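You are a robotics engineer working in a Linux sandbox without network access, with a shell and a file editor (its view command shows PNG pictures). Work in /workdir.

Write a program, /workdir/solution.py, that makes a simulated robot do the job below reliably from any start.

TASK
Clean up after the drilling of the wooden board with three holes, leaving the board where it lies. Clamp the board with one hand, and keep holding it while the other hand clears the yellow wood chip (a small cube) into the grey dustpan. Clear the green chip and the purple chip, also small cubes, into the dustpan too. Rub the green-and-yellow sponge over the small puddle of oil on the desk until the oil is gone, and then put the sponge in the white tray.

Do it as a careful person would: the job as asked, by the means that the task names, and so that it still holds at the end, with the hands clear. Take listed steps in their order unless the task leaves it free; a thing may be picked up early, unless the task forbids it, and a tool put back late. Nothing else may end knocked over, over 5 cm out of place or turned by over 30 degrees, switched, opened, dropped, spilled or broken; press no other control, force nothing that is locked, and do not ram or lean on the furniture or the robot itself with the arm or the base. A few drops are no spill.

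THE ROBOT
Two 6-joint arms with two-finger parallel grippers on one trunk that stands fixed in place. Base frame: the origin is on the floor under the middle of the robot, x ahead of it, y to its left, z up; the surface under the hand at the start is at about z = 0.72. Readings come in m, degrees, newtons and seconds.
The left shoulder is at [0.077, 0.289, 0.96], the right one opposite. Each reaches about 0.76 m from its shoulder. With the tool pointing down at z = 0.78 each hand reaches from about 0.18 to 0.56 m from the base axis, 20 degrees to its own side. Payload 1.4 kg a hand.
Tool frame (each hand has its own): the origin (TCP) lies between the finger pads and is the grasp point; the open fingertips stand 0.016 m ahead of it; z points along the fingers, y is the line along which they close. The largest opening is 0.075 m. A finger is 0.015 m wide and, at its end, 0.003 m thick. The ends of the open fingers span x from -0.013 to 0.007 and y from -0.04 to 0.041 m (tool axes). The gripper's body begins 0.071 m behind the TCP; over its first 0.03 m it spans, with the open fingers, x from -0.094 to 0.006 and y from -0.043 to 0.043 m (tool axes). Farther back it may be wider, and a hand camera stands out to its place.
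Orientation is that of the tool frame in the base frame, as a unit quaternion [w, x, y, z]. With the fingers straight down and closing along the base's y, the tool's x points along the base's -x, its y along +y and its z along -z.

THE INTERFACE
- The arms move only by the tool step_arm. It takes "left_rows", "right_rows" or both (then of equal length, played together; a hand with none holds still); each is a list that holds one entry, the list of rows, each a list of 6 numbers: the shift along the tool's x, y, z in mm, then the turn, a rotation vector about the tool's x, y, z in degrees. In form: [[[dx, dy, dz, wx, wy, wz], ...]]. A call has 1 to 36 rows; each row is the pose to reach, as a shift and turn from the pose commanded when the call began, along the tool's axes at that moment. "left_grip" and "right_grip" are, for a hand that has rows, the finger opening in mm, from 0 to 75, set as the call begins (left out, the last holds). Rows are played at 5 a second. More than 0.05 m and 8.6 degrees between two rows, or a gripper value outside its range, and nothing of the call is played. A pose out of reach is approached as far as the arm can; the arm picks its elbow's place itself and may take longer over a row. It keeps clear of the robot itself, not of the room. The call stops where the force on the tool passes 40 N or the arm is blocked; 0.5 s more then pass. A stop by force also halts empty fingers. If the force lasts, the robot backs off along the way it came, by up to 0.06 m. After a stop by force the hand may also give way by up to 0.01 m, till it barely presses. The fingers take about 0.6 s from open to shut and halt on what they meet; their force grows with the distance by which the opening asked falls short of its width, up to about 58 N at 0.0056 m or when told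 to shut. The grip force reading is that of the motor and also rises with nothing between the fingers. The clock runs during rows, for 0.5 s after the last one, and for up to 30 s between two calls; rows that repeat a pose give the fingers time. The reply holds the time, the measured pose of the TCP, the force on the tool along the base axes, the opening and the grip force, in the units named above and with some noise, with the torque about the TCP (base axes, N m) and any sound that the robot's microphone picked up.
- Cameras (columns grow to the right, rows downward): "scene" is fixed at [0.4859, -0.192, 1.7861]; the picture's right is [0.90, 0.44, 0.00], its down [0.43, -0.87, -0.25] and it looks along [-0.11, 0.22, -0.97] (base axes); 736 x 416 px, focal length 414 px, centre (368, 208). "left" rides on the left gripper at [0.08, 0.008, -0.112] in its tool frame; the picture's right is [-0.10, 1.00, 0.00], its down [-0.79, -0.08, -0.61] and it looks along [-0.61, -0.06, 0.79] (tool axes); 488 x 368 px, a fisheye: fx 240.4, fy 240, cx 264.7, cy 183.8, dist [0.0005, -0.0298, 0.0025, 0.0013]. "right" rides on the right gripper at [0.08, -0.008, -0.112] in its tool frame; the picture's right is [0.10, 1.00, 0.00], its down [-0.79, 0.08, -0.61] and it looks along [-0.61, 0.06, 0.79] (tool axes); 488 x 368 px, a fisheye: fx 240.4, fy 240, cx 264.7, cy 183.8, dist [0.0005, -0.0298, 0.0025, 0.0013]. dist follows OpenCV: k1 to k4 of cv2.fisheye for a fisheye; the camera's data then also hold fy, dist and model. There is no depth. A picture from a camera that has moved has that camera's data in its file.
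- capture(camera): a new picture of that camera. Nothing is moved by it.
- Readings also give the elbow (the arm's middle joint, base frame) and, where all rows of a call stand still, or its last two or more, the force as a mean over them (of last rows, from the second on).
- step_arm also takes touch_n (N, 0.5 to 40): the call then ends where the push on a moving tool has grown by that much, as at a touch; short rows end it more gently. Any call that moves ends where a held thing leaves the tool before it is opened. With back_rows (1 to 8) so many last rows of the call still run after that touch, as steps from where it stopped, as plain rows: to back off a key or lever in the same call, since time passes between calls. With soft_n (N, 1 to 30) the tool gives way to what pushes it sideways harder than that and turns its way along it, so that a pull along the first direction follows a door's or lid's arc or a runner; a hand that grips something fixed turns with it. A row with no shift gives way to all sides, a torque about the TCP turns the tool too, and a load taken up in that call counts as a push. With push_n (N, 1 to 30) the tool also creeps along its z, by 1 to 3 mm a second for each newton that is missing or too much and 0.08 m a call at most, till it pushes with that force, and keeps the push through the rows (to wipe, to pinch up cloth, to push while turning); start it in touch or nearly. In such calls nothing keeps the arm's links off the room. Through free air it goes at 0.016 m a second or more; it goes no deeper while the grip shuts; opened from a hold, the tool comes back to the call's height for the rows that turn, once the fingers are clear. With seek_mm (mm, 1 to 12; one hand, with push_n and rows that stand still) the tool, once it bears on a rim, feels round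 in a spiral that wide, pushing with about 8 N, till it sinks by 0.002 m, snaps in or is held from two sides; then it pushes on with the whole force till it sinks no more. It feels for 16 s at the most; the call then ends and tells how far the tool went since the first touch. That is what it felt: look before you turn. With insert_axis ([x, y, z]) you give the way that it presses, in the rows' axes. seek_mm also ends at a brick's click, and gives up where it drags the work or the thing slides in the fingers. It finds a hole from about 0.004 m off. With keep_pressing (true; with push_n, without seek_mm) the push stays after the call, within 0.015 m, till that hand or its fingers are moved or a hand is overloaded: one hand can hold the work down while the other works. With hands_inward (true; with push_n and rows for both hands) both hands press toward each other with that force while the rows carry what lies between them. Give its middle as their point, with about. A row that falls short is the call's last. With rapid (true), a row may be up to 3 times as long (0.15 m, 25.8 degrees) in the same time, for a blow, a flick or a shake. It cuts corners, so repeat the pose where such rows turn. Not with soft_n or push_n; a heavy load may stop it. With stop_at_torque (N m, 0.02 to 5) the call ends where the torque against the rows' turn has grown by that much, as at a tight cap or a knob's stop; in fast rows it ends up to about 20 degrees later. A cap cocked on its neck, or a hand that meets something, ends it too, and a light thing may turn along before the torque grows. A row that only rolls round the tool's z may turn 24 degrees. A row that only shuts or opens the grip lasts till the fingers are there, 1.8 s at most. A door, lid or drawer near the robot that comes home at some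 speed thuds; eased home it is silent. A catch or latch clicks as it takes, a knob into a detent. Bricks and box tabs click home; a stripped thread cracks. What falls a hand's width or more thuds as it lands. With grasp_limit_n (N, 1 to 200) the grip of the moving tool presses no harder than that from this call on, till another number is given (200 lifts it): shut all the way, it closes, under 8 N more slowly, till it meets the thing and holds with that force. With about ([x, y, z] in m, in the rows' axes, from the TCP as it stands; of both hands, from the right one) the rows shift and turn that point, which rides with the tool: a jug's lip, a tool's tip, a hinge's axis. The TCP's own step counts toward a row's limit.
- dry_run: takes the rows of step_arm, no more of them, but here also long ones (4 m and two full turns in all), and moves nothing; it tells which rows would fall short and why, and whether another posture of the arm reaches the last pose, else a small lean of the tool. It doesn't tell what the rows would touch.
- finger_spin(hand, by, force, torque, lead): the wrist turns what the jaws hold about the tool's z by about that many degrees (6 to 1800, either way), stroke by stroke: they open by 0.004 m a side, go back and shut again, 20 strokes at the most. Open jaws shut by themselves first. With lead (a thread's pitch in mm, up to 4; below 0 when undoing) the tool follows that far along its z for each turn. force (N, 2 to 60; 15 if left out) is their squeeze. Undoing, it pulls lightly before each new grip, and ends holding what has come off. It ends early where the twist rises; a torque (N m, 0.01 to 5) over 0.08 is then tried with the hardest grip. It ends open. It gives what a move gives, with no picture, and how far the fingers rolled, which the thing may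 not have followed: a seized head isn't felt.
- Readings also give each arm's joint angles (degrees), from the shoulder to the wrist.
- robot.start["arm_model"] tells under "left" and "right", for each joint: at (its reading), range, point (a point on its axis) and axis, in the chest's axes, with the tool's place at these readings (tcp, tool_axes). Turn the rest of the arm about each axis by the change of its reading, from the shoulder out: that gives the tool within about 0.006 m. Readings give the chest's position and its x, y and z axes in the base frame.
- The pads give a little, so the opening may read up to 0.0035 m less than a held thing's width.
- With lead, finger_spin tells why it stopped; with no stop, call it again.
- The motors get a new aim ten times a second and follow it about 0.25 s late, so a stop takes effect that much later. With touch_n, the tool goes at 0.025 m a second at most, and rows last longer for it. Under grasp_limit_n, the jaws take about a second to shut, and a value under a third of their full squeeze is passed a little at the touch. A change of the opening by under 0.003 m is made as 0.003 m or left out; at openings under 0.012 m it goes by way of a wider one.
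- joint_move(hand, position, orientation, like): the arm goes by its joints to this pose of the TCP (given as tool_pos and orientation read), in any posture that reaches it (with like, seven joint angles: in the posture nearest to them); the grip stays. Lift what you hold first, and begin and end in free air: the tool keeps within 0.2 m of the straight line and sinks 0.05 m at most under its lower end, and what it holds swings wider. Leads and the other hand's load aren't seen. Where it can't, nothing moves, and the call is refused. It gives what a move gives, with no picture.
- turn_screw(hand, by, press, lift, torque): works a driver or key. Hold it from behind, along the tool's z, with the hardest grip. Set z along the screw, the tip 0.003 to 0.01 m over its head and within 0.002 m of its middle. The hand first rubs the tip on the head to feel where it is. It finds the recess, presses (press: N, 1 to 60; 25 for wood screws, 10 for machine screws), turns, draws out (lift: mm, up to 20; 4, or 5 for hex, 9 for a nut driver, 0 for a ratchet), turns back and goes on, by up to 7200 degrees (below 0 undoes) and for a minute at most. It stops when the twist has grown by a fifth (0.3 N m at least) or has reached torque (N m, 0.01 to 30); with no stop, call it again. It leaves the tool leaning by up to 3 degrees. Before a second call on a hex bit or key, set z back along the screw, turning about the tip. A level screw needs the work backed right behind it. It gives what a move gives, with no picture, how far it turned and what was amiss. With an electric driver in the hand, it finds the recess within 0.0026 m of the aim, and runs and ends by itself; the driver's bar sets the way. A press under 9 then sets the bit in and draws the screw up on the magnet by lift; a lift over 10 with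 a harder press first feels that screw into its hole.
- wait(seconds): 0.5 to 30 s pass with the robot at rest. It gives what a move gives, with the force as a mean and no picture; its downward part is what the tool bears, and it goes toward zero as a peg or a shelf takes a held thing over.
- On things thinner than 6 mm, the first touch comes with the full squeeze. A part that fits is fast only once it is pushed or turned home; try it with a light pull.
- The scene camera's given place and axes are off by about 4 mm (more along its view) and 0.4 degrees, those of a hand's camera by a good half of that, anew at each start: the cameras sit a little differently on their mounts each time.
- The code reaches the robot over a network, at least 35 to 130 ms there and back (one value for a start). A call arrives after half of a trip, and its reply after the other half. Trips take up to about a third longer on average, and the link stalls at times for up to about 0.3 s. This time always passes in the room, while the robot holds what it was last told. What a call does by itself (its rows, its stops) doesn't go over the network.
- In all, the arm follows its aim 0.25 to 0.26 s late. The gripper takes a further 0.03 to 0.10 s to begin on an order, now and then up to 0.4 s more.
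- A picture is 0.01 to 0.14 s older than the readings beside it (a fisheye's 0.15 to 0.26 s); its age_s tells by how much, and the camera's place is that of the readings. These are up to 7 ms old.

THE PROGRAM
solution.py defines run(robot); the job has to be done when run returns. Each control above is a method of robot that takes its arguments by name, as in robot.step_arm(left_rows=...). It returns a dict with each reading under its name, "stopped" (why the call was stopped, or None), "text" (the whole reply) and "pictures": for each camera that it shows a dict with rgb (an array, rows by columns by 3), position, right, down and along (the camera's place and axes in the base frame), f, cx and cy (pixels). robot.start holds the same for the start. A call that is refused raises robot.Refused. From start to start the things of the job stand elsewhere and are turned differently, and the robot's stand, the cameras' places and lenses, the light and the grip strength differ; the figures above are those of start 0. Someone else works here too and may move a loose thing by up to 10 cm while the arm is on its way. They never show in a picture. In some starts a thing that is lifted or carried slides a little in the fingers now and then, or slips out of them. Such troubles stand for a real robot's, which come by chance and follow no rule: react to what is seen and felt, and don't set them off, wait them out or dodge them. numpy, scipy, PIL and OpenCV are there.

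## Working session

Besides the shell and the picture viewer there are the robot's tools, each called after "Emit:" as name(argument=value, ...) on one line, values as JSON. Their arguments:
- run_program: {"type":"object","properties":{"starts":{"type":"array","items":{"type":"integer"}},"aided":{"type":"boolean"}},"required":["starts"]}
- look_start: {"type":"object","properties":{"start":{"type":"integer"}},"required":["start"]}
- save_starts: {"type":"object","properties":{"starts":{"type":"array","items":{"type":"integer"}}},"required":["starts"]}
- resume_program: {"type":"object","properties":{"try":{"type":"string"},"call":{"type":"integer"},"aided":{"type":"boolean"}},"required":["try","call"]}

Start 0 reads:
clock: 0.0
left_tool_pos: [0.3193, 0.1033, 0.9403]
left_orientation: [0.003, 0.0, 1.0, 0.003]
left_wrist_force: [1.1, 0.2, 0.5]
left_torque: [0.01, 0.0, 0.0]
left_opening: 0.075
left_finger_force: 0.0
left_joint angles: [33.2, 19.9, 0.0, 90.1, 69.8, 90.5, 33.2]
left_elbow: [0.1521, 0.24, 1.2079]
right_tool_pos: [0.3416, -0.197, 0.9399]
right_orientation: [0.001, 0.0, 1.0, 0.004]
right_wrist_force: [0.1, -0.6, 0.9]
right_torque: [0.03, 0.0, -0.03]
right_opening: 0.075
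right_finger_force: 0.1
right_joint angles: [17.4, 15.5, 0.0, 96.0, 68.3, 89.6, 17.3]
right_elbow: [0.146, -0.273, 1.214]
chest position: [0.0, 0.0001, 0.9602]
chest axes: [[1.0, -0.0004, 0.0], [0.0004, 1.0, 0.0], [0.0, 0.0, 1.0]]
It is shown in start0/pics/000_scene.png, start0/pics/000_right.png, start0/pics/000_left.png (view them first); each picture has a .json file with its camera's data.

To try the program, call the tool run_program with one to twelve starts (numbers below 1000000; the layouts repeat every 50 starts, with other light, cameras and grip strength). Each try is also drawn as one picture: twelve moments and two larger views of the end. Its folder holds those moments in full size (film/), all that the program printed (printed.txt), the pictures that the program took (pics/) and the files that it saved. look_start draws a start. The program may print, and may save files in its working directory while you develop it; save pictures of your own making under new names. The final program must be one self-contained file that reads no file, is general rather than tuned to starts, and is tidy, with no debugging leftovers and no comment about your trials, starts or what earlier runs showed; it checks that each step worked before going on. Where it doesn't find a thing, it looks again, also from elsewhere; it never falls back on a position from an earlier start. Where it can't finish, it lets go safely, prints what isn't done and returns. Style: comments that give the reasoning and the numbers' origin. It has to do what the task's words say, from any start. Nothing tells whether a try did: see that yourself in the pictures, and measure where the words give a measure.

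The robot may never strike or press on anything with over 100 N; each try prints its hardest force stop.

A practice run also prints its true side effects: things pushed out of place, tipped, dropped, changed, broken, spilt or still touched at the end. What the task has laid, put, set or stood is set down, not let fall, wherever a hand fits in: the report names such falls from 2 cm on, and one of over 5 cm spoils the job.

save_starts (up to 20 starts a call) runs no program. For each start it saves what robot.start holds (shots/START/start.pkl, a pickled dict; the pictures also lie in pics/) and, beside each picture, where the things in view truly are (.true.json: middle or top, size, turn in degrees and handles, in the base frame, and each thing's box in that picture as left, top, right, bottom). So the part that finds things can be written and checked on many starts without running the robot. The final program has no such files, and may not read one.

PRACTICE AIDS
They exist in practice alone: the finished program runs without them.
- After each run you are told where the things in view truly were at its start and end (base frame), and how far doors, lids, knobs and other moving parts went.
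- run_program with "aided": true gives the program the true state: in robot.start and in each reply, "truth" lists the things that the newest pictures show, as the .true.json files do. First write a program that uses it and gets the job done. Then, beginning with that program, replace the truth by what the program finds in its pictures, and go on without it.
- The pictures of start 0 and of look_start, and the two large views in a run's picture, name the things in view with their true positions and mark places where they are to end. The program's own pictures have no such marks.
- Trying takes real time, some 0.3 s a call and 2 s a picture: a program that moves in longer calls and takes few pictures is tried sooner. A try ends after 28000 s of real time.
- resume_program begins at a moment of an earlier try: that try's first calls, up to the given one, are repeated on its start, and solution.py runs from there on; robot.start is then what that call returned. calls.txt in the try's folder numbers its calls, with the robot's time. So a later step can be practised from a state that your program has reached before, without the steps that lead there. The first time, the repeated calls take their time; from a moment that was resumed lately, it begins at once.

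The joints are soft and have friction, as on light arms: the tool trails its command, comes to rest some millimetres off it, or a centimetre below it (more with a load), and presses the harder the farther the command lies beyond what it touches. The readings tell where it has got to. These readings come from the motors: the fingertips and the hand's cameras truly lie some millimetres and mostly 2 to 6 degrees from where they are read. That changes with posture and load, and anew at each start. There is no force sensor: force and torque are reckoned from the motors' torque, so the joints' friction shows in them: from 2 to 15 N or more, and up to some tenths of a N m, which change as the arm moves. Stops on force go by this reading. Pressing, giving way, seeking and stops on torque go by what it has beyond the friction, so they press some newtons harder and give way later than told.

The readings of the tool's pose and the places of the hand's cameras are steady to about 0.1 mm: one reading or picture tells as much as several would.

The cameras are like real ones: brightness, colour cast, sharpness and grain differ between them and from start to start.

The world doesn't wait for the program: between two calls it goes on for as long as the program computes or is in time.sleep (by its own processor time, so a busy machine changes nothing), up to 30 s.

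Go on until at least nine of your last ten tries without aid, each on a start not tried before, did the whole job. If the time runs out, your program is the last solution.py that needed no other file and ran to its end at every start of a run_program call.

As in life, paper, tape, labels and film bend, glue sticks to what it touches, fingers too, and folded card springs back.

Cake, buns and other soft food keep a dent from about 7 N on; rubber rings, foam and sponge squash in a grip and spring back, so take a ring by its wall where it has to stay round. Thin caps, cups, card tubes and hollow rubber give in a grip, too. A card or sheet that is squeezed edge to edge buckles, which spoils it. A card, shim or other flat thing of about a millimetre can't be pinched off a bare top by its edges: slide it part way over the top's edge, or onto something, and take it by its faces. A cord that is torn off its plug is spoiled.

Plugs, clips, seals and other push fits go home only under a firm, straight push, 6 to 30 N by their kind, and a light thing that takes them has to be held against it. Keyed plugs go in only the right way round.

```bash
cd /workdir; ls -laR . | head -50; for f in start0/pics/*.json; do echo $f; cat $f; echo; done; nproc; python3 -V; pip list 2>/dev/null
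```

```text
.:
total 16
drwxr-xr-x  4 agent agent 4096 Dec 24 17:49 .
drwxr-xr-x 22 root  root  4096 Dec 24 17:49 ..
drwxr-xr-x  2 agent agent 4096 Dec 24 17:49 pics
drwxr-xr-x  3 agent agent 4096 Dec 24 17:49 start0

./pics:
total 8
drwxr-xr-x 2 agent agent 4096 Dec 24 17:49 .
drwxr-xr-x 4 agent agent 4096 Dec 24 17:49 ..

./start0:
total 12
drwxr-xr-x 3 agent agent 4096 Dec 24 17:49 .
drwxr-xr-x 4 agent agent 4096 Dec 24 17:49 ..
drwxr-xr-x 2 agent agent 4096 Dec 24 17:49 pics

./start0/pics:
total 948
drwxr-xr-x 2 agent agent   4096 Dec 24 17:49 .
drwxr-xr-x 3 agent agent   4096 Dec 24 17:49 ..
-rw-r--r-- 1 agent agent    274 Jan  1  1970 000_left.json
-rw-r--r-- 1 agent agent 234233 Jan  1  1970 000_left.png
-rw-r--r-- 1 agent agent    274 Jan  1  1970 000_right.json
-rw-r--r-- 1 agent agent 268832 Jan  1  1970 000_right.png
-rw-r--r-- 1 agent agent    197 Jan  1  1970 000_scene.json
-rw-r--r-- 1 agent agent 438618 Jan  1  1970 000_scene.png
start0/pics/000_left.json
{"position": [0.239, 0.1107, 1.0514], "right": [0.0979, 0.9952, 0.0073], "down": [0.7827, -0.0815, 0.6171], "along": [0.6147, -0.0547, -0.7868], "f": 240.4, "cx": 264.7, "cy": 183.8, "fy": 240.0, "dist": [0.0005, -0.0298, 0.0025, 0.0013], "model": "fisheye", "age_s": 0.213}
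start0/pics/000_right.json
{"position": [0.2615, -0.2055, 1.051], "right": [-0.0976, 0.9952, 0.0085], "down": [0.7857, 0.0718, 0.6144], "along": [0.6108, 0.0667, -0.7889], "f": 240.4, "cx": 264.7, "cy": 183.8, "fy": 240.0, "dist": [0.0005, -0.0298, 0.0025, 0.0013], "model": "fisheye", "age_s": 0.255}
start0/pics/000_scene.json
{"position": [0.4859, -0.192, 1.7861], "right": [0.8983, 0.4395, 0.0], "down": [0.4257, -0.8701, -0.2485], "along": [-0.1092, 0.2232, -0.9686], "f": 414.1, "cx": 368.0, "cy": 208.0, "age_s": 0.121}
2
Python 3.13.15
```

View /workdir/start0/pics/000_scene.png

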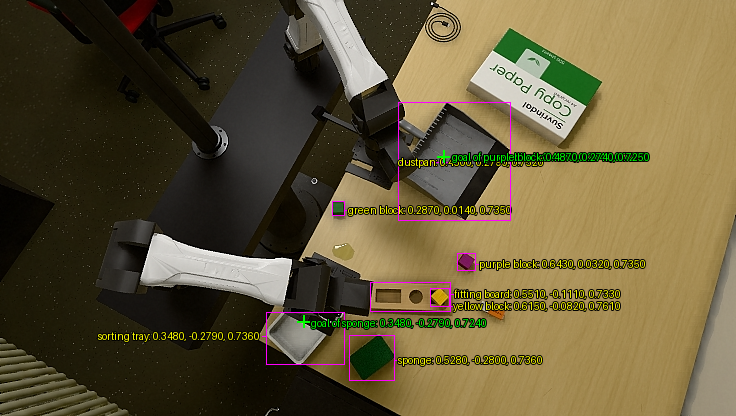

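View /workdir/start0/pics/000_right.png

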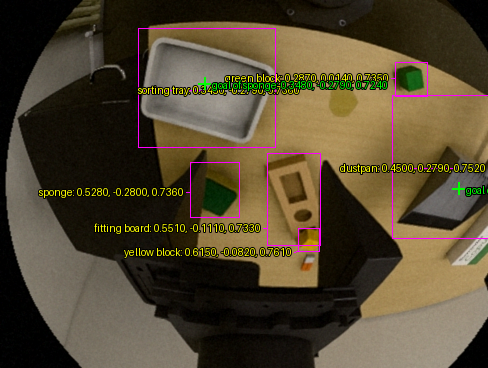

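View /workdir/start0/pics/000_left.png

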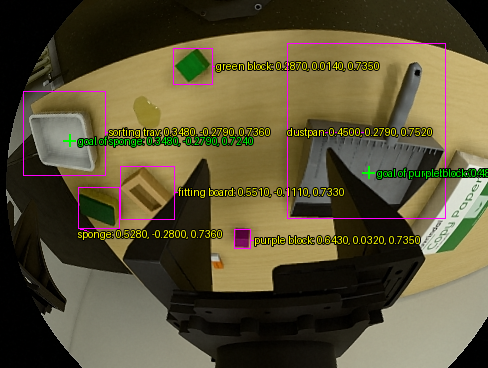

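Emit:
save_starts(starts=[0,1,2,3,4,5,6,7,8,9,10,11,12,13,14,15,16,17,18,19])

```text
shots/0: start.pkl, pics/000_scene.true.json, pics/000_right.true.json, pics/000_left.true.json
shots/1: start.pkl, pics/000_scene.true.json, pics/000_right.true.json, pics/000_left.true.json
shots/2: start.pkl, pics/000_scene.true.json, pics/000_right.true.json, pics/000_left.true.json
shots/3: start.pkl, pics/000_scene.true.json, pics/000_right.true.json, pics/000_left.true.json
shots/4: start.pkl, pics/000_scene.true.json, pics/000_right.true.json, pics/000_left.true.json
shots/5: start.pkl, pics/000_scene.true.json, pics/000_right.true.json, pics/000_left.true.json
shots/6: start.pkl, pics/000_scene.true.json, pics/000_right.true.json, pics/000_left.true.json
shots/7: start.pkl, pics/000_scene.true.json, pics/000_right.true.json, pics/000_left.true.json
shots/8: start.pkl, pics/000_scene.true.json, pics/000_right.true.json, pics/000_left.true.json
shots/9: start.pkl, pics/000_scene.true.json, pics/000_right.true.json, pics/000_left.true.json
shots/10: start.pkl, pics/000_scene.true.json, pics/000_right.true.json, pics/000_left.true.json
shots/11: start.pkl, pics/000_scene.true.json, pics/000_right.true.json, pics/000_left.true.json
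shots/12: start.pkl, pics/000_scene.true.json, pics/000_right.true.json, pics/000_left.true.json
shots/13: start.pkl, pics/000_scene.true.json, pics/000_right.true.json, pics/000_left.true.json
shots/14: start.pkl, pics/000_scene.true.json, pics/000_right.true.json, pics/000_left.true.json
shots/15: start.pkl, pics/000_scene.true.json, pics/000_right.true.json, pics/000_left.true.json
shots/16: start.pkl, pics/000_scene.true.json, pics/000_right.true.json, pics/000_left.true.json
shots/17: start.pkl, pics/000_scene.true.json, pics/000_right.true.json, pics/000_left.true.json
shots/18: start.pkl, pics/000_scene.true.json, pics/000_right.true.json, pics/000_left.true.json
shots/19: start.pkl, pics/000_scene.true.json, pics/000_right.true.json, pics/000_left.true.json
```

```bash
cd /workdir; ls; ls -R shots | head -30; python3 -c "import numpy, scipy, cv2, PIL; print(numpy.__version__, scipy.__version__, cv2.__version__, PIL.__version__)"; python3 -c "import matplotlib"; python3 -c "import sklearn"; python3 -c "import torch"; which gcc g++; free -g
```

```text
pics
shots
start0
shots:
0
1
10
11
12
13
14
15
16
17
18
19
2
3
4
5
6
7
8
9

shots/0:
pics
start.pkl

shots/0/pics:
000_left.json
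000_left.png
000_left.true.json
2.3.5 1.16.1 4.12.0 12.3.0
               total        used        free      shared  buff/cache   available
Mem:               3           0           3           0           0           3
Swap:              0           0           0Traceback (most recent call last):
  File "<string>", line 1, in <module>
    import matplotlib
ModuleNotFoundError: No module named 'matplotlib'
Traceback (most recent call last):
  File "<string>", line 1, in <module>
    import sklearn
ModuleNotFoundError: No module named 'sklearn'
Traceback (most recent call last):
  File "<string>", line 1, in <module>
    import torch
ModuleNotFoundError: No module named 'torch'
which: no gcc in (/usr/local/sbin:/usr/local/bin:/usr/sbin:/usr/bin:/sbin:/bin)
which: no g++ in (/usr/local/sbin:/usr/local/bin:/usr/sbin:/usr/bin:/sbin:/bin)
```

```bash
cd /workdir; cat shots/0/pics/000_scene.true.json; echo; python3 -c "
import pickle, numpy as np, pprint
s=pickle.load(open('shots/0/start.pkl','rb'))
for k,v in s.items():
    if k=='pictures':
        for c,p in v.items():
            print(c,{a:(b.shape if hasattr(b,'shape') and a=='rgb' else b) for a,b in p.items()})
    else:
        print(k,':',v)
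"
```

```text
{"time_s": 0.0, "things": [{"name": "fitting board", "centre": [0.551, -0.111, 0.733], "size": [0.064, 0.2, 0.026], "yaw": 114.0, "tilt": 0, "foot_top_z": [0.72, 0.746], "box": [370, 282, 450, 311]}, {"name": "yellow block", "centre": [0.615, -0.082, 0.761], "size": [0.03, 0.03, 0.03], "yaw": 159.0, "tilt": 0, "foot_top_z": [0.746, 0.776], "box": [430, 288, 449, 306]}, {"name": "dustpan", "top": [0.487, 0.274, 0.725], "size": [0.143, 0.202], "yaw": -8.0}, {"name": "green block", "centre": [0.287, 0.014, 0.735], "size": [0.03, 0.03, 0.03], "yaw": 118.0, "tilt": 0, "foot_top_z": [0.72, 0.75], "box": [332, 201, 344, 215]}, {"name": "purple block", "centre": [0.643, 0.032, 0.735], "size": [0.03, 0.03, 0.03], "yaw": 80.0, "tilt": 0, "foot_top_z": [0.72, 0.75], "box": [457, 253, 475, 270]}, {"name": "sponge", "centre": [0.528, -0.28, 0.736], "corners": [[0.533, -0.334, 0.737], [0.576, -0.255, 0.749], [0.523, -0.227, 0.737], [0.48, -0.305, 0.723]], "top_z": 0.752, "box": [349, 335, 394, 380]}, {"name": "tray", "top": [0.348, -0.279, 0.724], "size": [0.146, 0.096], "yaw": 75.0}, {"name": "sorting tray", "centre": [0.348, -0.279, 0.736], "size": [0.16, 0.11, 0.032], "yaw": 75.0, "tilt": 0, "foot_top_z": [0.72, 0.752], "box": [266, 312, 344, 364]}, {"name": "dustpan", "centre": [0.45, 0.279, 0.752], "size": [0.343, 0.245, 0.064], "yaw": -8.0, "tilt": 0, "foot_top_z": [0.72, 0.784], "handles": [[0.332, 0.295, 0.769]], "box": [398, 102, 510, 220]}]}
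stopped : None
text : clock: 0.0
left_tool_pos: [0.3193, 0.1033, 0.9403]
left_orientation: [0.003, 0.0, 1.0, 0.003]
left_wrist_force: [1.1, 0.2, 0.5]
left_torque: [0.01, 0.0, 0.0]
left_opening: 0.075
left_finger_force: 0.0
left_joint angles: [33.2, 19.9, 0.0, 90.1, 69.8, 90.5, 33.2]
left_elbow: [0.1521, 0.24, 1.2079]
right_tool_pos: [0.3416, -0.197, 0.9399]
right_orientation: [0.001, 0.0, 1.0, 0.004]
right_wrist_force: [0.1, -0.6, 0.9]
right_torque: [0.03, 0.0, -0.03]
right_opening: 0.075
right_finger_force: 0.1
right_joint angles: [17.4, 15.5, 0.0, 96.0, 68.3, 89.6, 17.3]
right_elbow: [0.146, -0.273, 1.214]
chest position: [0.0, 0.0001, 0.9602]
chest axes: [[1.0, -0.0004, 0.0], [0.0004, 1.0, 0.0], [0.0, 0.0, 1.0]]
clock : 0.0
left_tool_pos : [0.3193, 0.1033, 0.9403]
left_orientation : [0.003, 0.0, 1.0, 0.003]
left_wrist_force : [1.1, 0.2, 0.5]
left_torque : [0.01, 0.0, 0.0]
left_opening : 0.075
left_finger_force : 0.0
left_joint angles : [33.2, 19.9, 0.0, 90.1, 69.8, 90.5, 33.2]
left_elbow : [0.1521, 0.24, 1.2079]
right_tool_pos : [0.3416, -0.197, 0.9399]
right_orientation : [0.001, 0.0, 1.0, 0.004]
right_wrist_force : [0.1, -0.6, 0.9]
right_torque : [0.03, 0.0, -0.03]
right_opening : 0.075
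right_finger_force : 0.1
right_joint angles : [17.4, 15.5, 0.0, 96.0, 68.3, 89.6, 17.3]
right_elbow : [0.146, -0.273, 1.214]
chest position : [0.0, 0.0001, 0.9602]
chest axes : [[1.0, -0.0004, 0.0], [0.0004, 1.0, 0.0], [0.0, 0.0, 1.0]]
scene {'position': array([ 0.4859, -0.192 ,  1.7861]), 'right': array([0.8983, 0.4395, 0.    ]), 'down': array([ 0.4257, -0.8701, -0.2485]), 'along': array([-0.1092,  0.2232, -0.9686]), 'f': 414.1, 'cx': 368.0, 'cy': 208.0, 'age_s': 0.121, 'rgb': (416, 736, 3)}
right {'position': array([ 0.2615, -0.2055,  1.051 ]), 'right': array([-0.0976,  0.9952,  0.0085]), 'down': array([0.7857, 0.0718, 0.6144]), 'along': array([ 0.6108,  0.0667, -0.7889]), 'f': 240.4, 'cx': 264.7, 'cy': 183.8, 'fy': 240.0, 'dist': array([ 0.0005, -0.0298,  0.0025,  0.0013]), 'model': 'fisheye', 'age_s': 0.255, 'rgb': (368, 488, 3)}
left {'position': array([0.239 , 0.1107, 1.0514]), 'right': array([0.0979, 0.9952, 0.0073]), 'down': array([ 0.7827, -0.0815,  0.6171]), 'along': array([ 0.6147, -0.0547, -0.7868]), 'f': 240.4, 'cx': 264.7, 'cy': 183.8, 'fy': 240.0, 'dist': array([ 0.0005, -0.0298,  0.0025,  0.0013]), 'model': 'fisheye', 'age_s': 0.213, 'rgb': (368, 488, 3)}
arm_model : {'left': {'at': [33.16, 19.88, 0.0, 90.13, 69.84, 90.47, 33.15], 'range': [[-148.0, 173.0], [-88.0, 118.0], [0.0, 0.0], [2.0, 175.0], [-88.0, 88.0], [2.0, 178.0], [-118.0, 118.0]], 'point': [[0.06, 0.3, -0.0409], [0.0767, 0.289, 0.0], [0.0767, 0.289, 0.0], [0.1519, 0.2399, 0.2483], [0.3618, 0.1028, 0.2208], [0.395, 0.0811, 0.1469], [0.3622, 0.1029, 0.1115]], 'axis': [[0.0, 0.0, -1.0], [0.547, 0.8371, 0.0], [0.0, 0.0, 0.0], [0.547, 0.8371, 0.0], [0.547, 0.8371, 0.0], [0.8371, -0.547, 0.0026], [-0.0066, -0.0054, 1.0]], 'slides': [False, False, False, False, False, False, False], 'tcp': [0.319,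 0.1036, -0.0198], 'tool_axes': [[-1.0, 0.0002, -0.0066], [0.0002, 1.0, 0.0054], [0.0066, 0.0054, -1.0]]}, 'right': {'at': [17.36, 15.5, 0.0, 96.02, 68.25, 89.62, 17.35], 'range': [[-148.0, 173.0], [-88.0, 118.0], [0.0, 0.0], [2.0, 175.0], [-88.0, 88.0], [2.0, 178.0], [-118.0, 118.0]], 'point': [[0.06, -0.3, -0.0409], [0.0791, -0.294, 0.0], [0.0791, -0.294, 0.0], [0.1464, -0.2729, 0.2544], [0.385, -0.1984, 0.2203], [0.423, -0.1865, 0.1465], [0.3853, -0.198, 0.111]], 'axis': [[0.0, 0.0, 1.0], [-0.2984, 0.9544, 0.0], [0.0, 0.0, 0.0], [-0.2984, 0.9544, 0.0], [-0.2984, 0.9544, 0.0], [-0.9544, -0.2984, -0.0039], [0.0018, 0.0074, -1.0]], 'slides': [False, False, False, False, False, False, False], 'tcp': [0.3416, -0.1971, -0.02], 'tool_axes': [[-1.0, -0.0003, -0.0018], [-0.0003, 1.0, 0.0074], [0.0018, 0.0074, -1.0]]}}
```

```bash
cd /workdir; mkdir -p v; python3 -c "
from PIL import Image
for g in range(4):
    W=Image.new('RGB',(736*2,416*3))
    for i in range(6):
        n=g*6+i
        if n<20: W.paste(Image.open(f'shots/{n}/pics/000_scene.png'),((i%2)*736,(i//2)*416))
    W.save(f'v/m{g}.png')
"
```

```text
(no output)
```

View /workdir/v/m0.png

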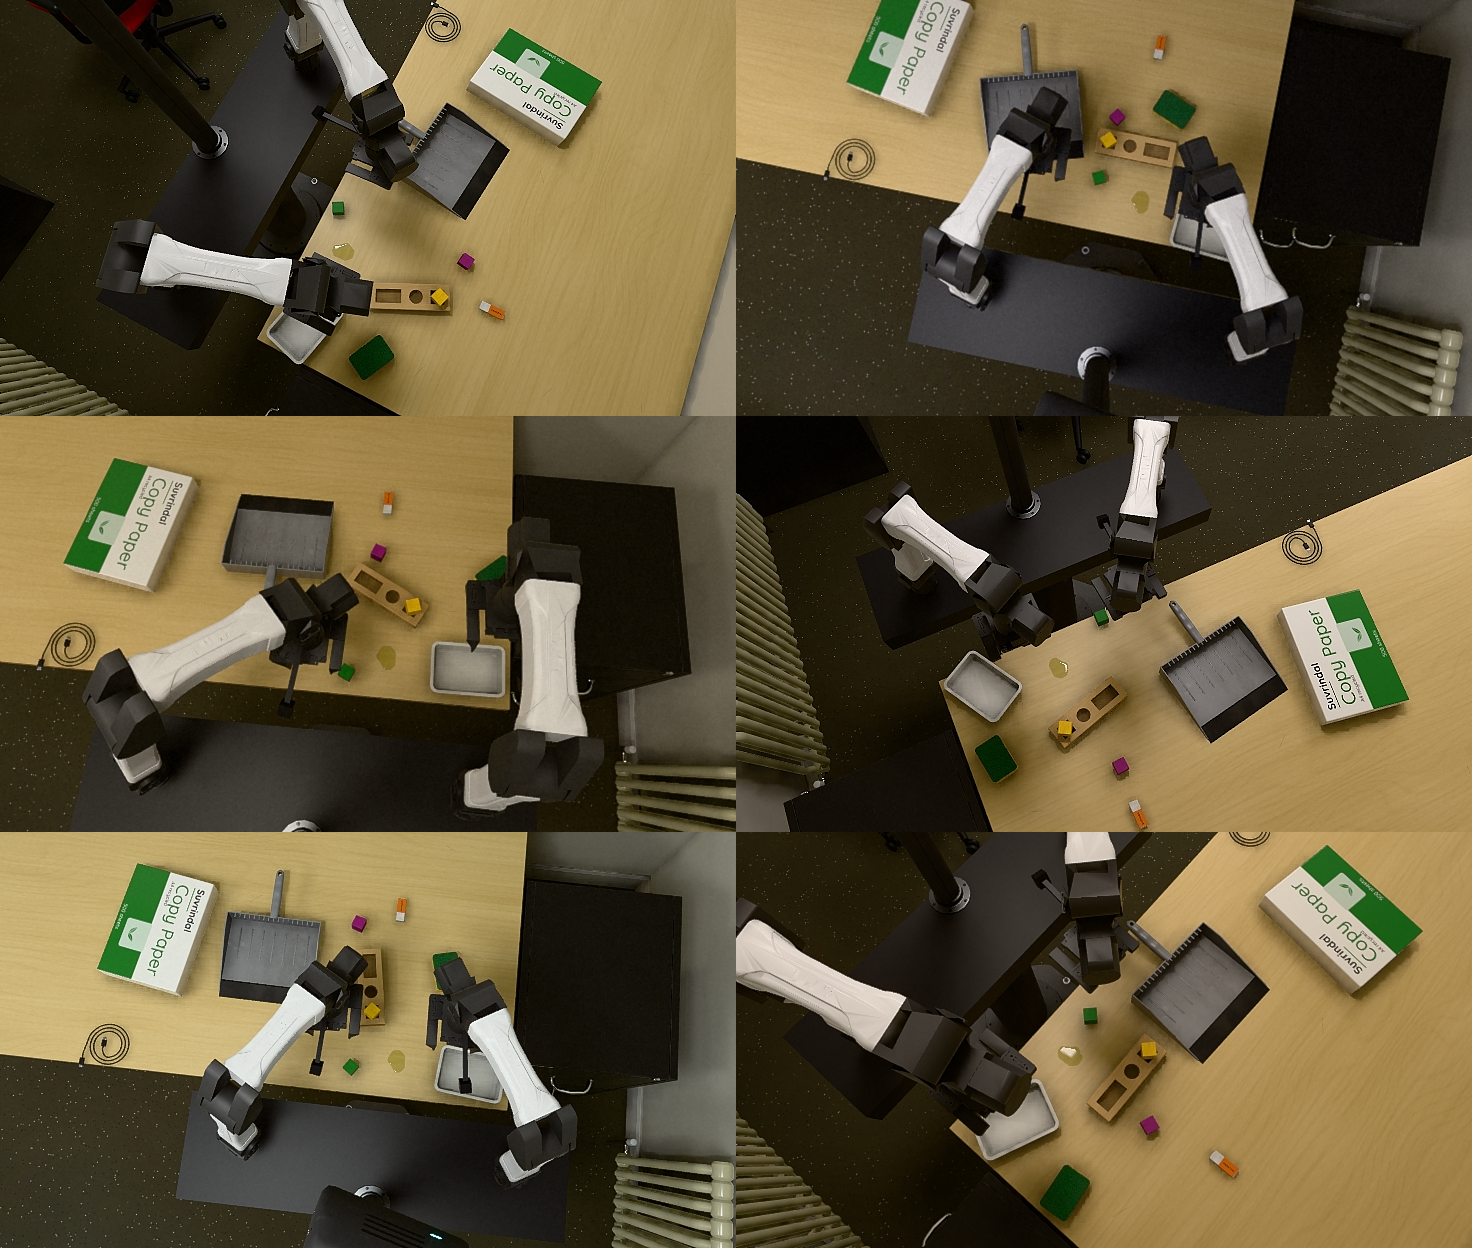

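Emit:
save_starts(starts=[20,21,22,23,24,25,26,27,28,29,30,31,32,33,34,35,36,37,38,39])

```text
shots/20: start.pkl, pics/000_scene.true.json, pics/000_right.true.json, pics/000_left.true.json
shots/21: start.pkl, pics/000_scene.true.json, pics/000_right.true.json, pics/000_left.true.json
shots/22: start.pkl, pics/000_scene.true.json, pics/000_right.true.json, pics/000_left.true.json
shots/23: start.pkl, pics/000_scene.true.json, pics/000_right.true.json, pics/000_left.true.json
shots/24: start.pkl, pics/000_scene.true.json, pics/000_right.true.json, pics/000_left.true.json
shots/25: start.pkl, pics/000_scene.true.json, pics/000_right.true.json, pics/000_left.true.json
shots/26: start.pkl, pics/000_scene.true.json, pics/000_right.true.json, pics/000_left.true.json
shots/27: start.pkl, pics/000_scene.true.json, pics/000_right.true.json, pics/000_left.true.json
shots/28: start.pkl, pics/000_scene.true.json, pics/000_right.true.json, pics/000_left.true.json
shots/29: start.pkl, pics/000_scene.true.json, pics/000_right.true.json, pics/000_left.true.json
shots/30: start.pkl, pics/000_scene.true.json, pics/000_right.true.json, pics/000_left.true.json
shots/31: start.pkl, pics/000_scene.true.json, pics/000_right.true.json, pics/000_left.true.json
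shots/32: start.pkl, pics/000_scene.true.json, pics/000_right.true.json, pics/000_left.true.json
shots/33: start.pkl, pics/000_scene.true.json, pics/000_right.true.json, pics/000_left.true.json
shots/34: start.pkl, pics/000_scene.true.json, pics/000_right.true.json, pics/000_left.true.json
shots/35: start.pkl, pics/000_scene.true.json, pics/000_right.true.json, pics/000_left.true.json
shots/36: start.pkl, pics/000_scene.true.json, pics/000_right.true.json, pics/000_left.true.json
shots/37: start.pkl, pics/000_scene.true.json, pics/000_right.true.json, pics/000_left.true.json
shots/38: start.pkl, pics/000_scene.true.json, pics/000_right.true.json, pics/000_left.true.json
shots/39: start.pkl, pics/000_scene.true.json, pics/000_right.true.json, pics/000_left.true.json
```

```bash
cd /workdir; cat > tab.py <<'E'
import json,pickle,os,numpy as np
def truth(n):
    T={}
    for c in ['left','right','scene']:
        for t in json.load(open(f'shots/{n}/pics/000_{c}.true.json'))['things']:
            k=t['name']+('_top' if 'top' in t else '')
            T[k]=t
    return T
if __name__=='__main__':
  for n in sorted(int(x) for x in os.listdir('shots')):
    T=truth(n); s=pickle.load(open(f'shots/{n}/start.pkl','rb'))
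    def f(k):
        if k not in T: return 'none'
        t=T[k]; c=t.get('centre',t.get('top'))
        return f"{c[0]:.3f},{c[1]:+.3f},{c[2]:.3f}/{t.get('yaw',0):+4.0f}"
    print(n,'B',f('fitting board'),'Y',f('yellow block'),'G',f('green block'),'P',f('purple block'),'D',f('dustpan_top'),'S',f('sponge'),'T',f('tray_top'))
  print()
  for n in sorted(int(x) for x in os.listdir('shots')):
    T=truth(n); s=pickle.load(open(f'shots/{n}/start.pkl','rb'))
    print(n,s['left_tool_pos'],s['right_tool_pos'],s['pictures']['scene']['position'],s['pictures']['scene']['f'],s['pictures']['scene']['rgb'].shape,s['pictures']['left']['f'],s['chest position'], T['fitting board']['size'],T['yellow block']['size'][0], set(T)-set(truth(0)))
E
python3 tab.py
```

```text
0 B 0.551,-0.111,0.733/+114 Y 0.615,-0.082,0.761/+159 G 0.287,+0.014,0.735/+118 P 0.643,+0.032,0.735/ +80 D 0.487,+0.274,0.725/  -8 S 0.528,-0.280,0.736/  +0 T 0.348,-0.279,0.724/ +75
1 B 0.480,+0.010,0.733/+180 Y 0.480,+0.080,0.761/-135 G 0.387,+0.086,0.735/ +26 P 0.548,+0.071,0.735/-125 D 0.525,+0.286,0.725/-164 S 0.593,-0.066,0.736/  +0 T 0.309,-0.205,0.724/ -94
2 B 0.499,-0.118,0.733/ -28 Y 0.466,-0.180,0.761/ +17 G 0.303,-0.041,0.735/-114 P 0.606,-0.088,0.735/ +68 D 0.611,+0.159,0.725/  +0 S 0.570,-0.378,0.736/  +0 T 0.334,-0.315,0.724/ +91
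3 B 0.487,-0.059,0.733/ +16 Y 0.506,-0.127,0.761/ +61 G 0.275,+0.072,0.735/ +88 P 0.636,-0.042,0.735/ +93 D 0.526,+0.278,0.725/  +9 S 0.500,-0.302,0.736/  +0 T 0.323,-0.269,0.724/-149
4 B 0.481,+0.057,0.733/ -81 Y 0.412,+0.046,0.761/ -36 G 0.269,+0.084,0.735/ -35 P 0.647,+0.106,0.735/-110 D 0.548,+0.325,0.725/+179 S 0.542,-0.134,0.736/  +0 T 0.283,-0.216,0.724/ +84
5 B 0.480,-0.040,0.733/+180 Y 0.480,+0.030,0.761/-135 G 0.328,+0.015,0.735/ +45 P 0.581,-0.089,0.735/+159 D 0.462,+0.221,0.725/  -3 S 0.534,-0.305,0.736/  +0 T 0.354,-0.264,0.724/-115
6 B 0.484,-0.173,0.733/ -17 Y 0.463,-0.240,0.761/ +28 G 0.450,+0.034,0.735/+125 P 0.556,+0.041,0.735/ +91 D 0.515,+0.220,0.725/-175 S 0.487,-0.327,0.736/  +0 T 0.332,-0.264,0.724/ +77
7 B 0.539,-0.066,0.733/ -83 Y 0.470,-0.075,0.761/ -38 G 0.328,+0.049,0.735/+131 P 0.580,+0.057,0.735/+134 D 0.584,+0.240,0.725/  +6 S 0.576,-0.230,0.736/  +0 T 0.342,-0.240,0.724/ -25
8 B 0.512,-0.035,0.733/-134 Y 0.462,+0.014,0.761/ -89 G 0.274,+0.070,0.735/+120 P 0.631,+0.110,0.735/ +31 D 0.441,+0.297,0.725/-168 S 0.418,-0.277,0.736/  +0 T 0.276,-0.191,0.724/  +0
9 B 0.471,-0.027,0.733/-175 Y 0.464,+0.042,0.761/-130 G 0.359,+0.028,0.735/-122 P 0.608,-0.009,0.735/ +25 D 0.444,+0.229,0.725/-175 S 0.558,-0.206,0.736/  +0 T 0.282,-0.241,0.724/ +41
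10 B 0.459,-0.069,0.733/+178 Y 0.462,+0.001,0.761/-137 G 0.292,-0.003,0.735/-161 P 0.600,-0.083,0.735/  +0 D 0.515,+0.190,0.725/ -90 S 0.521,-0.256,0.736/  +0 T 0.382,-0.307,0.724/ -95
11 B 0.530,-0.090,0.733/+180 Y 0.530,-0.020,0.761/-135 G 0.325,-0.022,0.735/-118 P 0.610,-0.036,0.735/+155 D 0.537,+0.156,0.725/+179 S 0.521,-0.275,0.736/  +0 T 0.387,-0.338,0.724/-102
12 B 0.530,-0.043,0.733/ +36 Y 0.571,-0.100,0.761/ +81 G 0.346,-0.001,0.735/-101 P 0.659,-0.031,0.735/ +13 D 0.497,+0.214,0.725/  +4 S 0.534,-0.309,0.736/  +0 T 0.365,-0.254,0.724/ -89
13 B 0.522,+0.000,0.733/+114 Y 0.586,+0.029,0.761/+159 G 0.316,-0.046,0.735/ +68 P 0.718,-0.019,0.735/ +40 D 0.445,+0.226,0.725/  +3 S 0.582,-0.203,0.736/  +0 T 0.391,-0.331,0.724/-159
14 B 0.470,-0.039,0.733/+177 Y 0.474,+0.031,0.761/-138 G 0.295,+0.020,0.735/ +83 P 0.603,+0.027,0.735/  +3 D 0.443,+0.247,0.725/-166 S 0.618,-0.273,0.736/  +0 T 0.332,-0.258,0.724/ +42
15 B 0.449,-0.043,0.733/-176 Y 0.444,+0.027,0.761/-131 G 0.332,+0.031,0.735/ +94 P 0.553,-0.016,0.735/  +8 D 0.379,+0.223,0.725/+175 S 0.513,-0.224,0.736/  +0 T 0.311,-0.234,0.724/ +86
16 B 0.480,+0.010,0.733/+180 Y 0.480,+0.080,0.761/-135 G 0.396,+0.049,0.735/-146 P 0.639,-0.033,0.735/ +95 D 0.480,+0.250,0.725/  +0 S 0.487,-0.180,0.736/  +0 T 0.333,-0.181,0.724/ -23
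17 B 0.417,-0.044,0.733/-180 Y 0.417,+0.026,0.761/-135 G 0.228,+0.031,0.735/  +6 P 0.582,-0.016,0.735/ -71 D 0.473,+0.326,0.725/ +95 S 0.526,-0.140,0.736/  +0 T 0.291,-0.239,0.724/ +80
18 B 0.539,-0.042,0.733/ -80 Y 0.470,-0.055,0.761/ -35 G 0.451,+0.071,0.735/-122 P 0.679,+0.173,0.735/ +82 D 0.444,+0.281,0.725/  +4 S 0.573,-0.185,0.736/  +0 T 0.332,-0.190,0.724/ -26
19 B 0.559,-0.026,0.733/-174 Y 0.552,+0.043,0.761/-129 G 0.372,+0.037,0.735/ +16 P 0.645,-0.058,0.735/+130 D 0.677,+0.269,0.725/+167 S 0.528,-0.198,0.736/  +0 T 0.391,-0.274,0.724/ +93
20 B 0.502,-0.045,0.733/ -55 Y 0.445,-0.085,0.761/ -10 G 0.220,-0.003,0.735/ +80 P 0.652,+0.013,0.735/-176 D 0.448,+0.221,0.725/  -9 S 0.437,-0.269,0.736/  +0 T 0.285,-0.275,0.724/+130
21 B 0.480,-0.040,0.733/+180 Y 0.480,+0.030,0.761/-135 G 0.407,+0.023,0.735/-177 P 0.591,+0.009,0.735/ -83 D 0.534,+0.237,0.725/  +5 S 0.619,-0.164,0.736/  +0 T 0.393,-0.234,0.724/+175
22 B 0.613,-0.123,0.733/+103 Y 0.681,-0.108,0.761/+148 G 0.452,-0.005,0.735/ -50 P 0.681,+0.110,0.735/ -56 D 0.596,+0.278,0.725/-178 S 0.668,-0.294,0.736/  +0 T 0.385,-0.290,0.724/ +54
23 B 0.505,-0.070,0.733/ +89 Y 0.575,-0.072,0.761/+134 G 0.297,+0.095,0.735/+179 P 0.564,+0.054,0.735/  -9 D 0.381,+0.282,0.725/+179 S 0.452,-0.317,0.736/  +0 T 0.301,-0.288,0.724/+100
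24 B 0.561,-0.039,0.733/-147 Y 0.523,+0.020,0.761/-102 G 0.394,+0.010,0.735/-162 P 0.676,+0.020,0.735/ +33 D 0.531,+0.263,0.725/  -1 S 0.625,-0.292,0.736/  +0 T 0.447,-0.286,0.724/+159
25 B 0.647,-0.160,0.733/ -84 Y 0.577,-0.168,0.761/ -39 G 0.400,-0.009,0.735/-158 P 0.664,-0.040,0.735/ +88 D 0.589,+0.166,0.725/  -1 S 0.653,-0.314,0.736/  +0 T 0.417,-0.279,0.724/ -80
26 B 0.544,-0.066,0.733/ +98 Y 0.613,-0.056,0.761/+143 G 0.359,+0.027,0.735/-175 P 0.596,+0.026,0.735/-103 D 0.589,+0.227,0.725/ -25 S 0.517,-0.215,0.736/  +0 T 0.376,-0.238,0.724/+103
27 B 0.613,-0.053,0.733/ -91 Y 0.543,-0.052,0.761/ -46 G 0.430,+0.057,0.735/ -43 P 0.741,+0.079,0.735/ -41 D 0.518,+0.274,0.725/  +7 S 0.612,-0.142,0.736/  +0 T 0.450,-0.214,0.724/ +70
28 B 0.474,-0.056,0.733/ -12 Y 0.459,-0.124,0.761/ +33 G 0.270,-0.011,0.735/+127 P 0.631,-0.056,0.735/ +32 D 0.574,+0.213,0.725/+179 S 0.530,-0.239,0.736/  +0 T 0.313,-0.243,0.724/ +74
29 B 0.519,+0.033,0.733/ +95 Y 0.589,+0.039,0.761/+140 G 0.335,+0.068,0.735/ -56 P 0.547,-0.058,0.735/ -63 D 0.511,+0.278,0.725/ -12 S 0.608,-0.197,0.736/  +0 T 0.344,-0.243,0.724/-175
30 B 0.531,-0.065,0.733/  +2 Y 0.534,-0.135,0.761/ +47 G 0.369,+0.004,0.735/ +62 P 0.687,-0.106,0.735/-129 D 0.680,+0.290,0.725/+176 S 0.633,-0.295,0.736/  +0 T 0.462,-0.288,0.724/+107
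31 B 0.583,-0.143,0.733/ -79 Y 0.514,-0.157,0.761/ -34 G 0.346,-0.003,0.735/  -7 P 0.599,-0.035,0.735/ +79 D 0.547,+0.227,0.725/-165 S 0.548,-0.273,0.736/  +0 T 0.393,-0.274,0.724/-103
32 B 0.521,-0.103,0.733/ +99 Y 0.590,-0.093,0.761/+144 G 0.389,+0.024,0.735/ +97 P 0.593,-0.022,0.735/ +90 D 0.518,+0.236,0.725/+168 S 0.615,-0.275,0.736/  +0 T 0.358,-0.288,0.724/  -2
33 B 0.590,-0.022,0.733/-108 Y 0.523,-0.001,0.761/ -63 G 0.340,+0.034,0.735/ +71 P 0.714,+0.146,0.735/ +25 D 0.632,+0.324,0.725/+180 S 0.594,-0.212,0.736/  +0 T 0.380,-0.261,0.724/ +16
34 B 0.530,-0.040,0.733/+180 Y 0.530,+0.030,0.761/-135 G 0.359,+0.006,0.735/+106 P 0.615,+0.013,0.735/+105 D 0.589,+0.257,0.725/  -4 S 0.588,-0.237,0.736/  +0 T 0.415,-0.279,0.724/ +90
35 B 0.446,-0.102,0.733/  +3 Y 0.450,-0.172,0.761/ +48 G 0.302,-0.008,0.735/ -50 P 0.531,-0.074,0.735/-153 D 0.446,+0.191,0.725/  +8 S 0.505,-0.277,0.736/  +0 T 0.272,-0.337,0.724/ +87
36 B 0.513,-0.011,0.733/ -91 Y 0.443,-0.010,0.761/ -46 G 0.420,+0.086,0.735/+141 P 0.647,-0.006,0.735/ -34 D 0.624,+0.220,0.725/-177 S 0.614,-0.168,0.736/  +0 T 0.329,-0.291,0.724/+173
37 B 0.582,-0.113,0.733/ +96 Y 0.652,-0.106,0.761/+141 G 0.299,+0.015,0.735/ +63 P 0.575,-0.018,0.735/ -17 D 0.604,+0.237,0.725/-178 S 0.598,-0.235,0.736/  +0 T 0.305,-0.280,0.724/ +99
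38 B 0.545,-0.097,0.733/-120 Y 0.484,-0.062,0.761/ -75 G 0.279,+0.048,0.735/ +43 P 0.644,+0.016,0.735/-163 D 0.493,+0.245,0.725/+157 S 0.604,-0.296,0.736/  +0 T 0.339,-0.258,0.724/-173
39 B 0.488,-0.038,0.733/  +3 Y 0.492,-0.108,0.761/ +48 G 0.387,+0.002,0.735/ -85 P 0.687,-0.008,0.735/+176 D 0.491,+0.238,0.725/ -13 S 0.525,-0.271,0.736/  +0 T 0.342,-0.312,0.724/-167

0 [0.3193, 0.1033, 0.9403] [0.3416, -0.197, 0.9399] [ 0.4859 -0.192   1.7861] 414.1 (416, 736, 3) 240.4 [0.0, 0.0001, 0.9602] [0.064, 0.2, 0.026] 0.03 set()
1 [0.3393, 0.2038, 0.9815] [0.3098, -0.1221, 0.9775] [0.229  0.0366 2.1673] 571.5 (416, 736, 3) 240.4 [0.0002, -0.0001, 0.9599] [0.064, 0.2, 0.026] 0.03 set()
2 [0.273, 0.0187, 0.9408] [0.3214, -0.3086, 1.0201] [ 0.1181 -0.1026  1.8126] 476.6 (416, 736, 3) 240.4 [-0.0001, -0.0, 0.9601] [0.064, 0.2, 0.026] 0.03 set()
3 [0.3133, 0.1074, 0.9868] [0.2986, -0.1467, 1.0138] [ 0.7744 -0.1377  2.1062] 571.5 (416, 736, 3) 240.4 [0.0, 0.0002, 0.9599] [0.064, 0.2, 0.026] 0.03 set()
4 [0.3099, 0.1253, 0.9819] [0.3043, -0.1343, 0.9972] [0.1142 0.0221 2.1673] 571.5 (416, 736, 3) 240.4 [0.0001, -0.0001, 0.96] [0.064, 0.2, 0.026] 0.03 set()
5 [0.2701, 0.0481, 0.9409] [0.3127, -0.2374, 1.0086] [ 0.5583 -0.2061  1.7335] 465.7 (416, 736, 3) 240.4 [0.0002, -0.0, 0.9601] [0.064, 0.2, 0.026] 0.03 set()
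6 [0.324, 0.0781, 0.9422] [0.2856, -0.1737, 0.993] [ 0.5422 -0.1377  1.7819] 504.4 (416, 736, 3) 240.4 [-0.0, -0.0001, 0.9602] [0.064, 0.2, 0.026] 0.03 set()
7 [0.266, 0.0655, 0.9631] [0.2979, -0.147, 1.012] [0.8738 0.1269 2.0701] 571.5 (416, 736, 3) 240.4 [0.0001, -0.0001, 0.96] [0.064, 0.2, 0.026] 0.03 set()
8 [0.3153, 0.1152, 0.9817] [0.2983, -0.1493, 0.9724] [0.3992 0.0807 1.8012] 393.5 (416, 736, 3) 240.4 [-0.0001, -0.0002, 0.9598] [0.064, 0.2, 0.026] 0.03 set()
9 [0.2572, 0.0945, 1.0103] [0.3302, -0.2156, 0.9403] [ 0.2511 -0.0388  1.7676] 386.2 (416, 736, 3) 240.4 [0.0002, -0.0001, 0.9599] [0.064, 0.2, 0.026] 0.03 set()
10 [0.3187, 0.0985, 0.9705] [0.3286, -0.2169, 0.9741] [ 0.6654 -0.0135  1.7512] 484.3 (416, 736, 3) 240.4 [0.0, 0.0, 0.96] [0.064, 0.2, 0.026] 0.03 set()
11 [0.2703, 0.038, 0.9405] [0.309, -0.2467, 0.9398] [ 0.6467 -0.0251  1.761 ] 504.6 (416, 736, 3) 240.4 [0.0001, 0.0, 0.96] [0.064, 0.2, 0.026] 0.03 set()
12 [0.313, 0.112, 0.9409] [0.3244, -0.2232, 1.004] [0.5756 0.0337 1.7549] 457.5 (416, 736, 3) 240.4 [-0.0001, 0.0, 0.96] [0.064, 0.2, 0.026] 0.03 set()
13 [0.3275, 0.0703, 0.9405] [0.3283, -0.2184, 0.9402] [ 0.7363 -0.2271  2.0623] 571.5 (416, 736, 3) 240.4 [-0.0001, 0.0, 0.9601] [0.064, 0.2, 0.026] 0.03 set()
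14 [0.3077, 0.1314, 0.9683] [0.2939, -0.158, 1.0181] [ 0.5638 -0.0701  1.7565] 404.4 (416, 736, 3) 240.4 [-0.0001, 0.0001, 0.96] [0.064, 0.2, 0.026] 0.03 set()
15 [0.3223, 0.0922, 0.9409] [0.3053, -0.1335, 0.9611] [0.1577 0.0889 2.0798] 571.5 (416, 736, 3) 240.4 [-0.0, 0.0002, 0.9599] [0.064, 0.2, 0.026] 0.03 set()
16 [0.3142, 0.1102, 0.9406] [0.3006, -0.1455, 0.9951] [0.549  0.1017 1.7243] 437.0 (416, 736, 3) 240.4 [0.0001, -0.0002, 0.96] [0.064, 0.2, 0.026] 0.03 set()
17 [0.3009, 0.1429, 1.0011] [0.3147, -0.1085, 0.9637] [0.5699 0.0099 1.8041] 489.6 (416, 736, 3) 240.4 [-0.0, 0.0001, 0.9601] [0.064, 0.2, 0.026] 0.03 set()
18 [0.35, 0.1846, 0.9668] [0.3561, -0.1653, 0.9401] [0.5951 0.327  1.6917] 388.4 (416, 736, 3) 240.4 [0.0001, -0.0, 0.9599] [0.064, 0.2, 0.026] 0.03 set()
19 [0.26, 0.0813, 0.9831] [0.2963, -0.1521, 0.9746] [ 0.7492 -0.1637  1.8036] 571.5 (416, 736, 3) 240.4 [-0.0, 0.0003, 0.96] [0.064, 0.2, 0.026] 0.03 set()
20 [0.3211, 0.0911, 0.9425] [0.279, -0.1832, 1.025] [ 0.6281 -0.2037  1.7183] 493.8 (416, 736, 3) 240.4 [0.0, 0.0, 0.96] [0.064, 0.2, 0.026] 0.03 set()
21 [0.2556, 0.0887, 0.9933] [0.2942, -0.1554, 1.022] [0.6541 0.2462 1.7026] 383.5 (416, 736, 3) 240.4 [0.0, -0.0001, 0.9599] [0.064, 0.2, 0.026] 0.03 set()
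22 [0.3265, 0.0793, 0.9405] [0.3007, -0.1401, 1.0182] [0.4848 0.0408 1.8321] 409.1 (416, 736, 3) 240.4 [0.0001, -0.0001, 0.9598] [0.064, 0.2, 0.026] 0.03 set()
23 [0.3654, 0.1414, 0.94] [0.3408, -0.2003, 0.9401] [ 0.254  -0.2314  2.1113] 571.5 (416, 736, 3) 240.4 [-0.0, 0.0001, 0.96] [0.064, 0.2, 0.026] 0.03 {'eraser'}
24 [0.2658, 0.0663, 0.9708] [0.2953, -0.1569, 0.9957] [ 0.61   -0.1104  1.7645] 414.5 (416, 736, 3) 240.4 [-0.0001, 0.0, 0.96] [0.064, 0.2, 0.026] 0.03 set()
25 [0.2699, 0.038, 0.9687] [0.3266, -0.2172, 0.9398] [ 0.4457 -0.1618  1.7629] 383.3 (416, 736, 3) 240.4 [0.0, -0.0001, 0.9599] [0.064, 0.2, 0.026] 0.03 set()
26 [0.2626, 0.0727, 0.9893] [0.3626, -0.1525, 0.9404] [0.5191 0.3099 1.7732] 430.6 (416, 736, 3) 240.4 [-0.0, -0.0001, 0.96] [0.064, 0.2, 0.026] 0.03 set()
27 [0.3611, 0.1512, 0.9396] [0.2948, -0.1552, 0.993] [ 0.6173 -0.0356  1.74  ] 539.0 (416, 736, 3) 240.4 [0.0001, -0.0001, 0.9599] [0.064, 0.2, 0.026] 0.03 set()
28 [0.2661, 0.0603, 0.9631] [0.365, -0.2216, 0.9744] [ 0.4667 -0.0476  2.1735] 571.5 (416, 736, 3) 240.4 [0.0001, 0.0001, 0.9599] [0.064, 0.2, 0.026] 0.03 set()
29 [0.3676, 0.1461, 0.9407] [0.2968, -0.1509, 0.9871] [0.6033 0.0485 1.7723] 506.5 (416, 736, 3) 240.4 [0.0002, 0.0001, 0.9599] [0.064, 0.2, 0.026] 0.03 set()
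30 [0.3273, 0.0635, 0.9416] [0.3322, -0.2079, 0.9396] [ 0.715  -0.2515  1.8025] 454.1 (416, 736, 3) 240.4 [0.0001, -0.0, 0.96] [0.064, 0.2, 0.026] 0.03 set()
31 [0.2691, 0.0548, 0.9765] [0.3176, -0.2337, 0.9604] [0.5288 0.1678 1.7875] 394.6 (416, 736, 3) 240.4 [-0.0001, -0.0001, 0.9599] [0.064, 0.2, 0.026] 0.03 set()
32 [0.2706, 0.0442, 0.9406] [0.3429, -0.2527, 0.9404] [ 0.4658 -0.1048  1.7853] 372.2 (416, 736, 3) 240.4 [-0.0, -0.0001, 0.9601] [0.064, 0.2, 0.026] 0.03 set()
33 [0.3645, 0.149, 0.9408] [0.3108, -0.1162, 0.9953] [ 0.5316 -0.117   1.8366] 501.4 (416, 736, 3) 240.4 [-0.0002, -0.0, 0.9601] [0.064, 0.2, 0.026] 0.03 set()
34 [0.3606, 0.1532, 0.9405] [0.3311, -0.2138, 0.9747] [0.6353 0.006  1.8039] 526.5 (416, 736, 3) 240.4 [0.0001, 0.0001, 0.9599] [0.064, 0.2, 0.026] 0.03 set()
35 [0.2696, 0.0374, 0.9812] [0.3257, -0.2229, 0.9785] [ 0.3313 -0.225   2.152 ] 571.5 (416, 736, 3) 240.4 [0.0, -0.0001, 0.9599] [0.064, 0.2, 0.026] 0.03 set()
36 [0.3192, 0.0952, 0.9412] [0.3031, -0.14, 0.966] [ 0.5587 -0.3245  1.7712] 544.6 (416, 736, 3) 240.4 [0.0, 0.0002, 0.9599] [0.064, 0.2, 0.026] 0.03 set()
37 [0.2678, 0.0468, 0.9743] [0.3394, -0.2002, 0.9401] [0.5304 0.2981 1.7845] 406.8 (416, 736, 3) 240.4 [0.0, -0.0, 0.9602] [0.064, 0.2, 0.026] 0.03 set()
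38 [0.3226, 0.08, 0.9412] [0.3454, -0.1913, 0.9713] [0.1765 0.226  2.1415] 571.5 (416, 736, 3) 240.4 [-0.0, 0.0001, 0.9601] [0.064, 0.2, 0.026] 0.03 set()
39 [0.2667, 0.0605, 0.9898] [0.3383, -0.2013, 0.9399] [ 0.4982 -0.1825  1.7726] 430.7 (416, 736, 3) 240.4 [-0.0, -0.0001, 0.96] [0.064, 0.2, 0.026] 0.03 set()
```

Emit:
save_starts(starts=[40,41,42,43,44,45,46,47,48,49])

```text
shots/40: start.pkl, pics/000_scene.true.json, pics/000_right.true.json, pics/000_left.true.json
shots/41: start.pkl, pics/000_scene.true.json, pics/000_right.true.json, pics/000_left.true.json
shots/42: start.pkl, pics/000_scene.true.json, pics/000_right.true.json, pics/000_left.true.json
shots/43: start.pkl, pics/000_scene.true.json, pics/000_right.true.json, pics/000_left.true.json
shots/44: start.pkl, pics/000_scene.true.json, pics/000_right.true.json, pics/000_left.true.json
shots/45: start.pkl, pics/000_scene.true.json, pics/000_right.true.json, pics/000_left.true.json
shots/46: start.pkl, pics/000_scene.true.json, pics/000_right.true.json, pics/000_left.true.json
shots/47: start.pkl, pics/000_scene.true.json, pics/000_right.true.json, pics/000_left.true.json
shots/48: start.pkl, pics/000_scene.true.json, pics/000_right.true.json, pics/000_left.true.json
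shots/49: start.pkl, pics/000_scene.true.json, pics/000_right.true.json, pics/000_left.true.json
```

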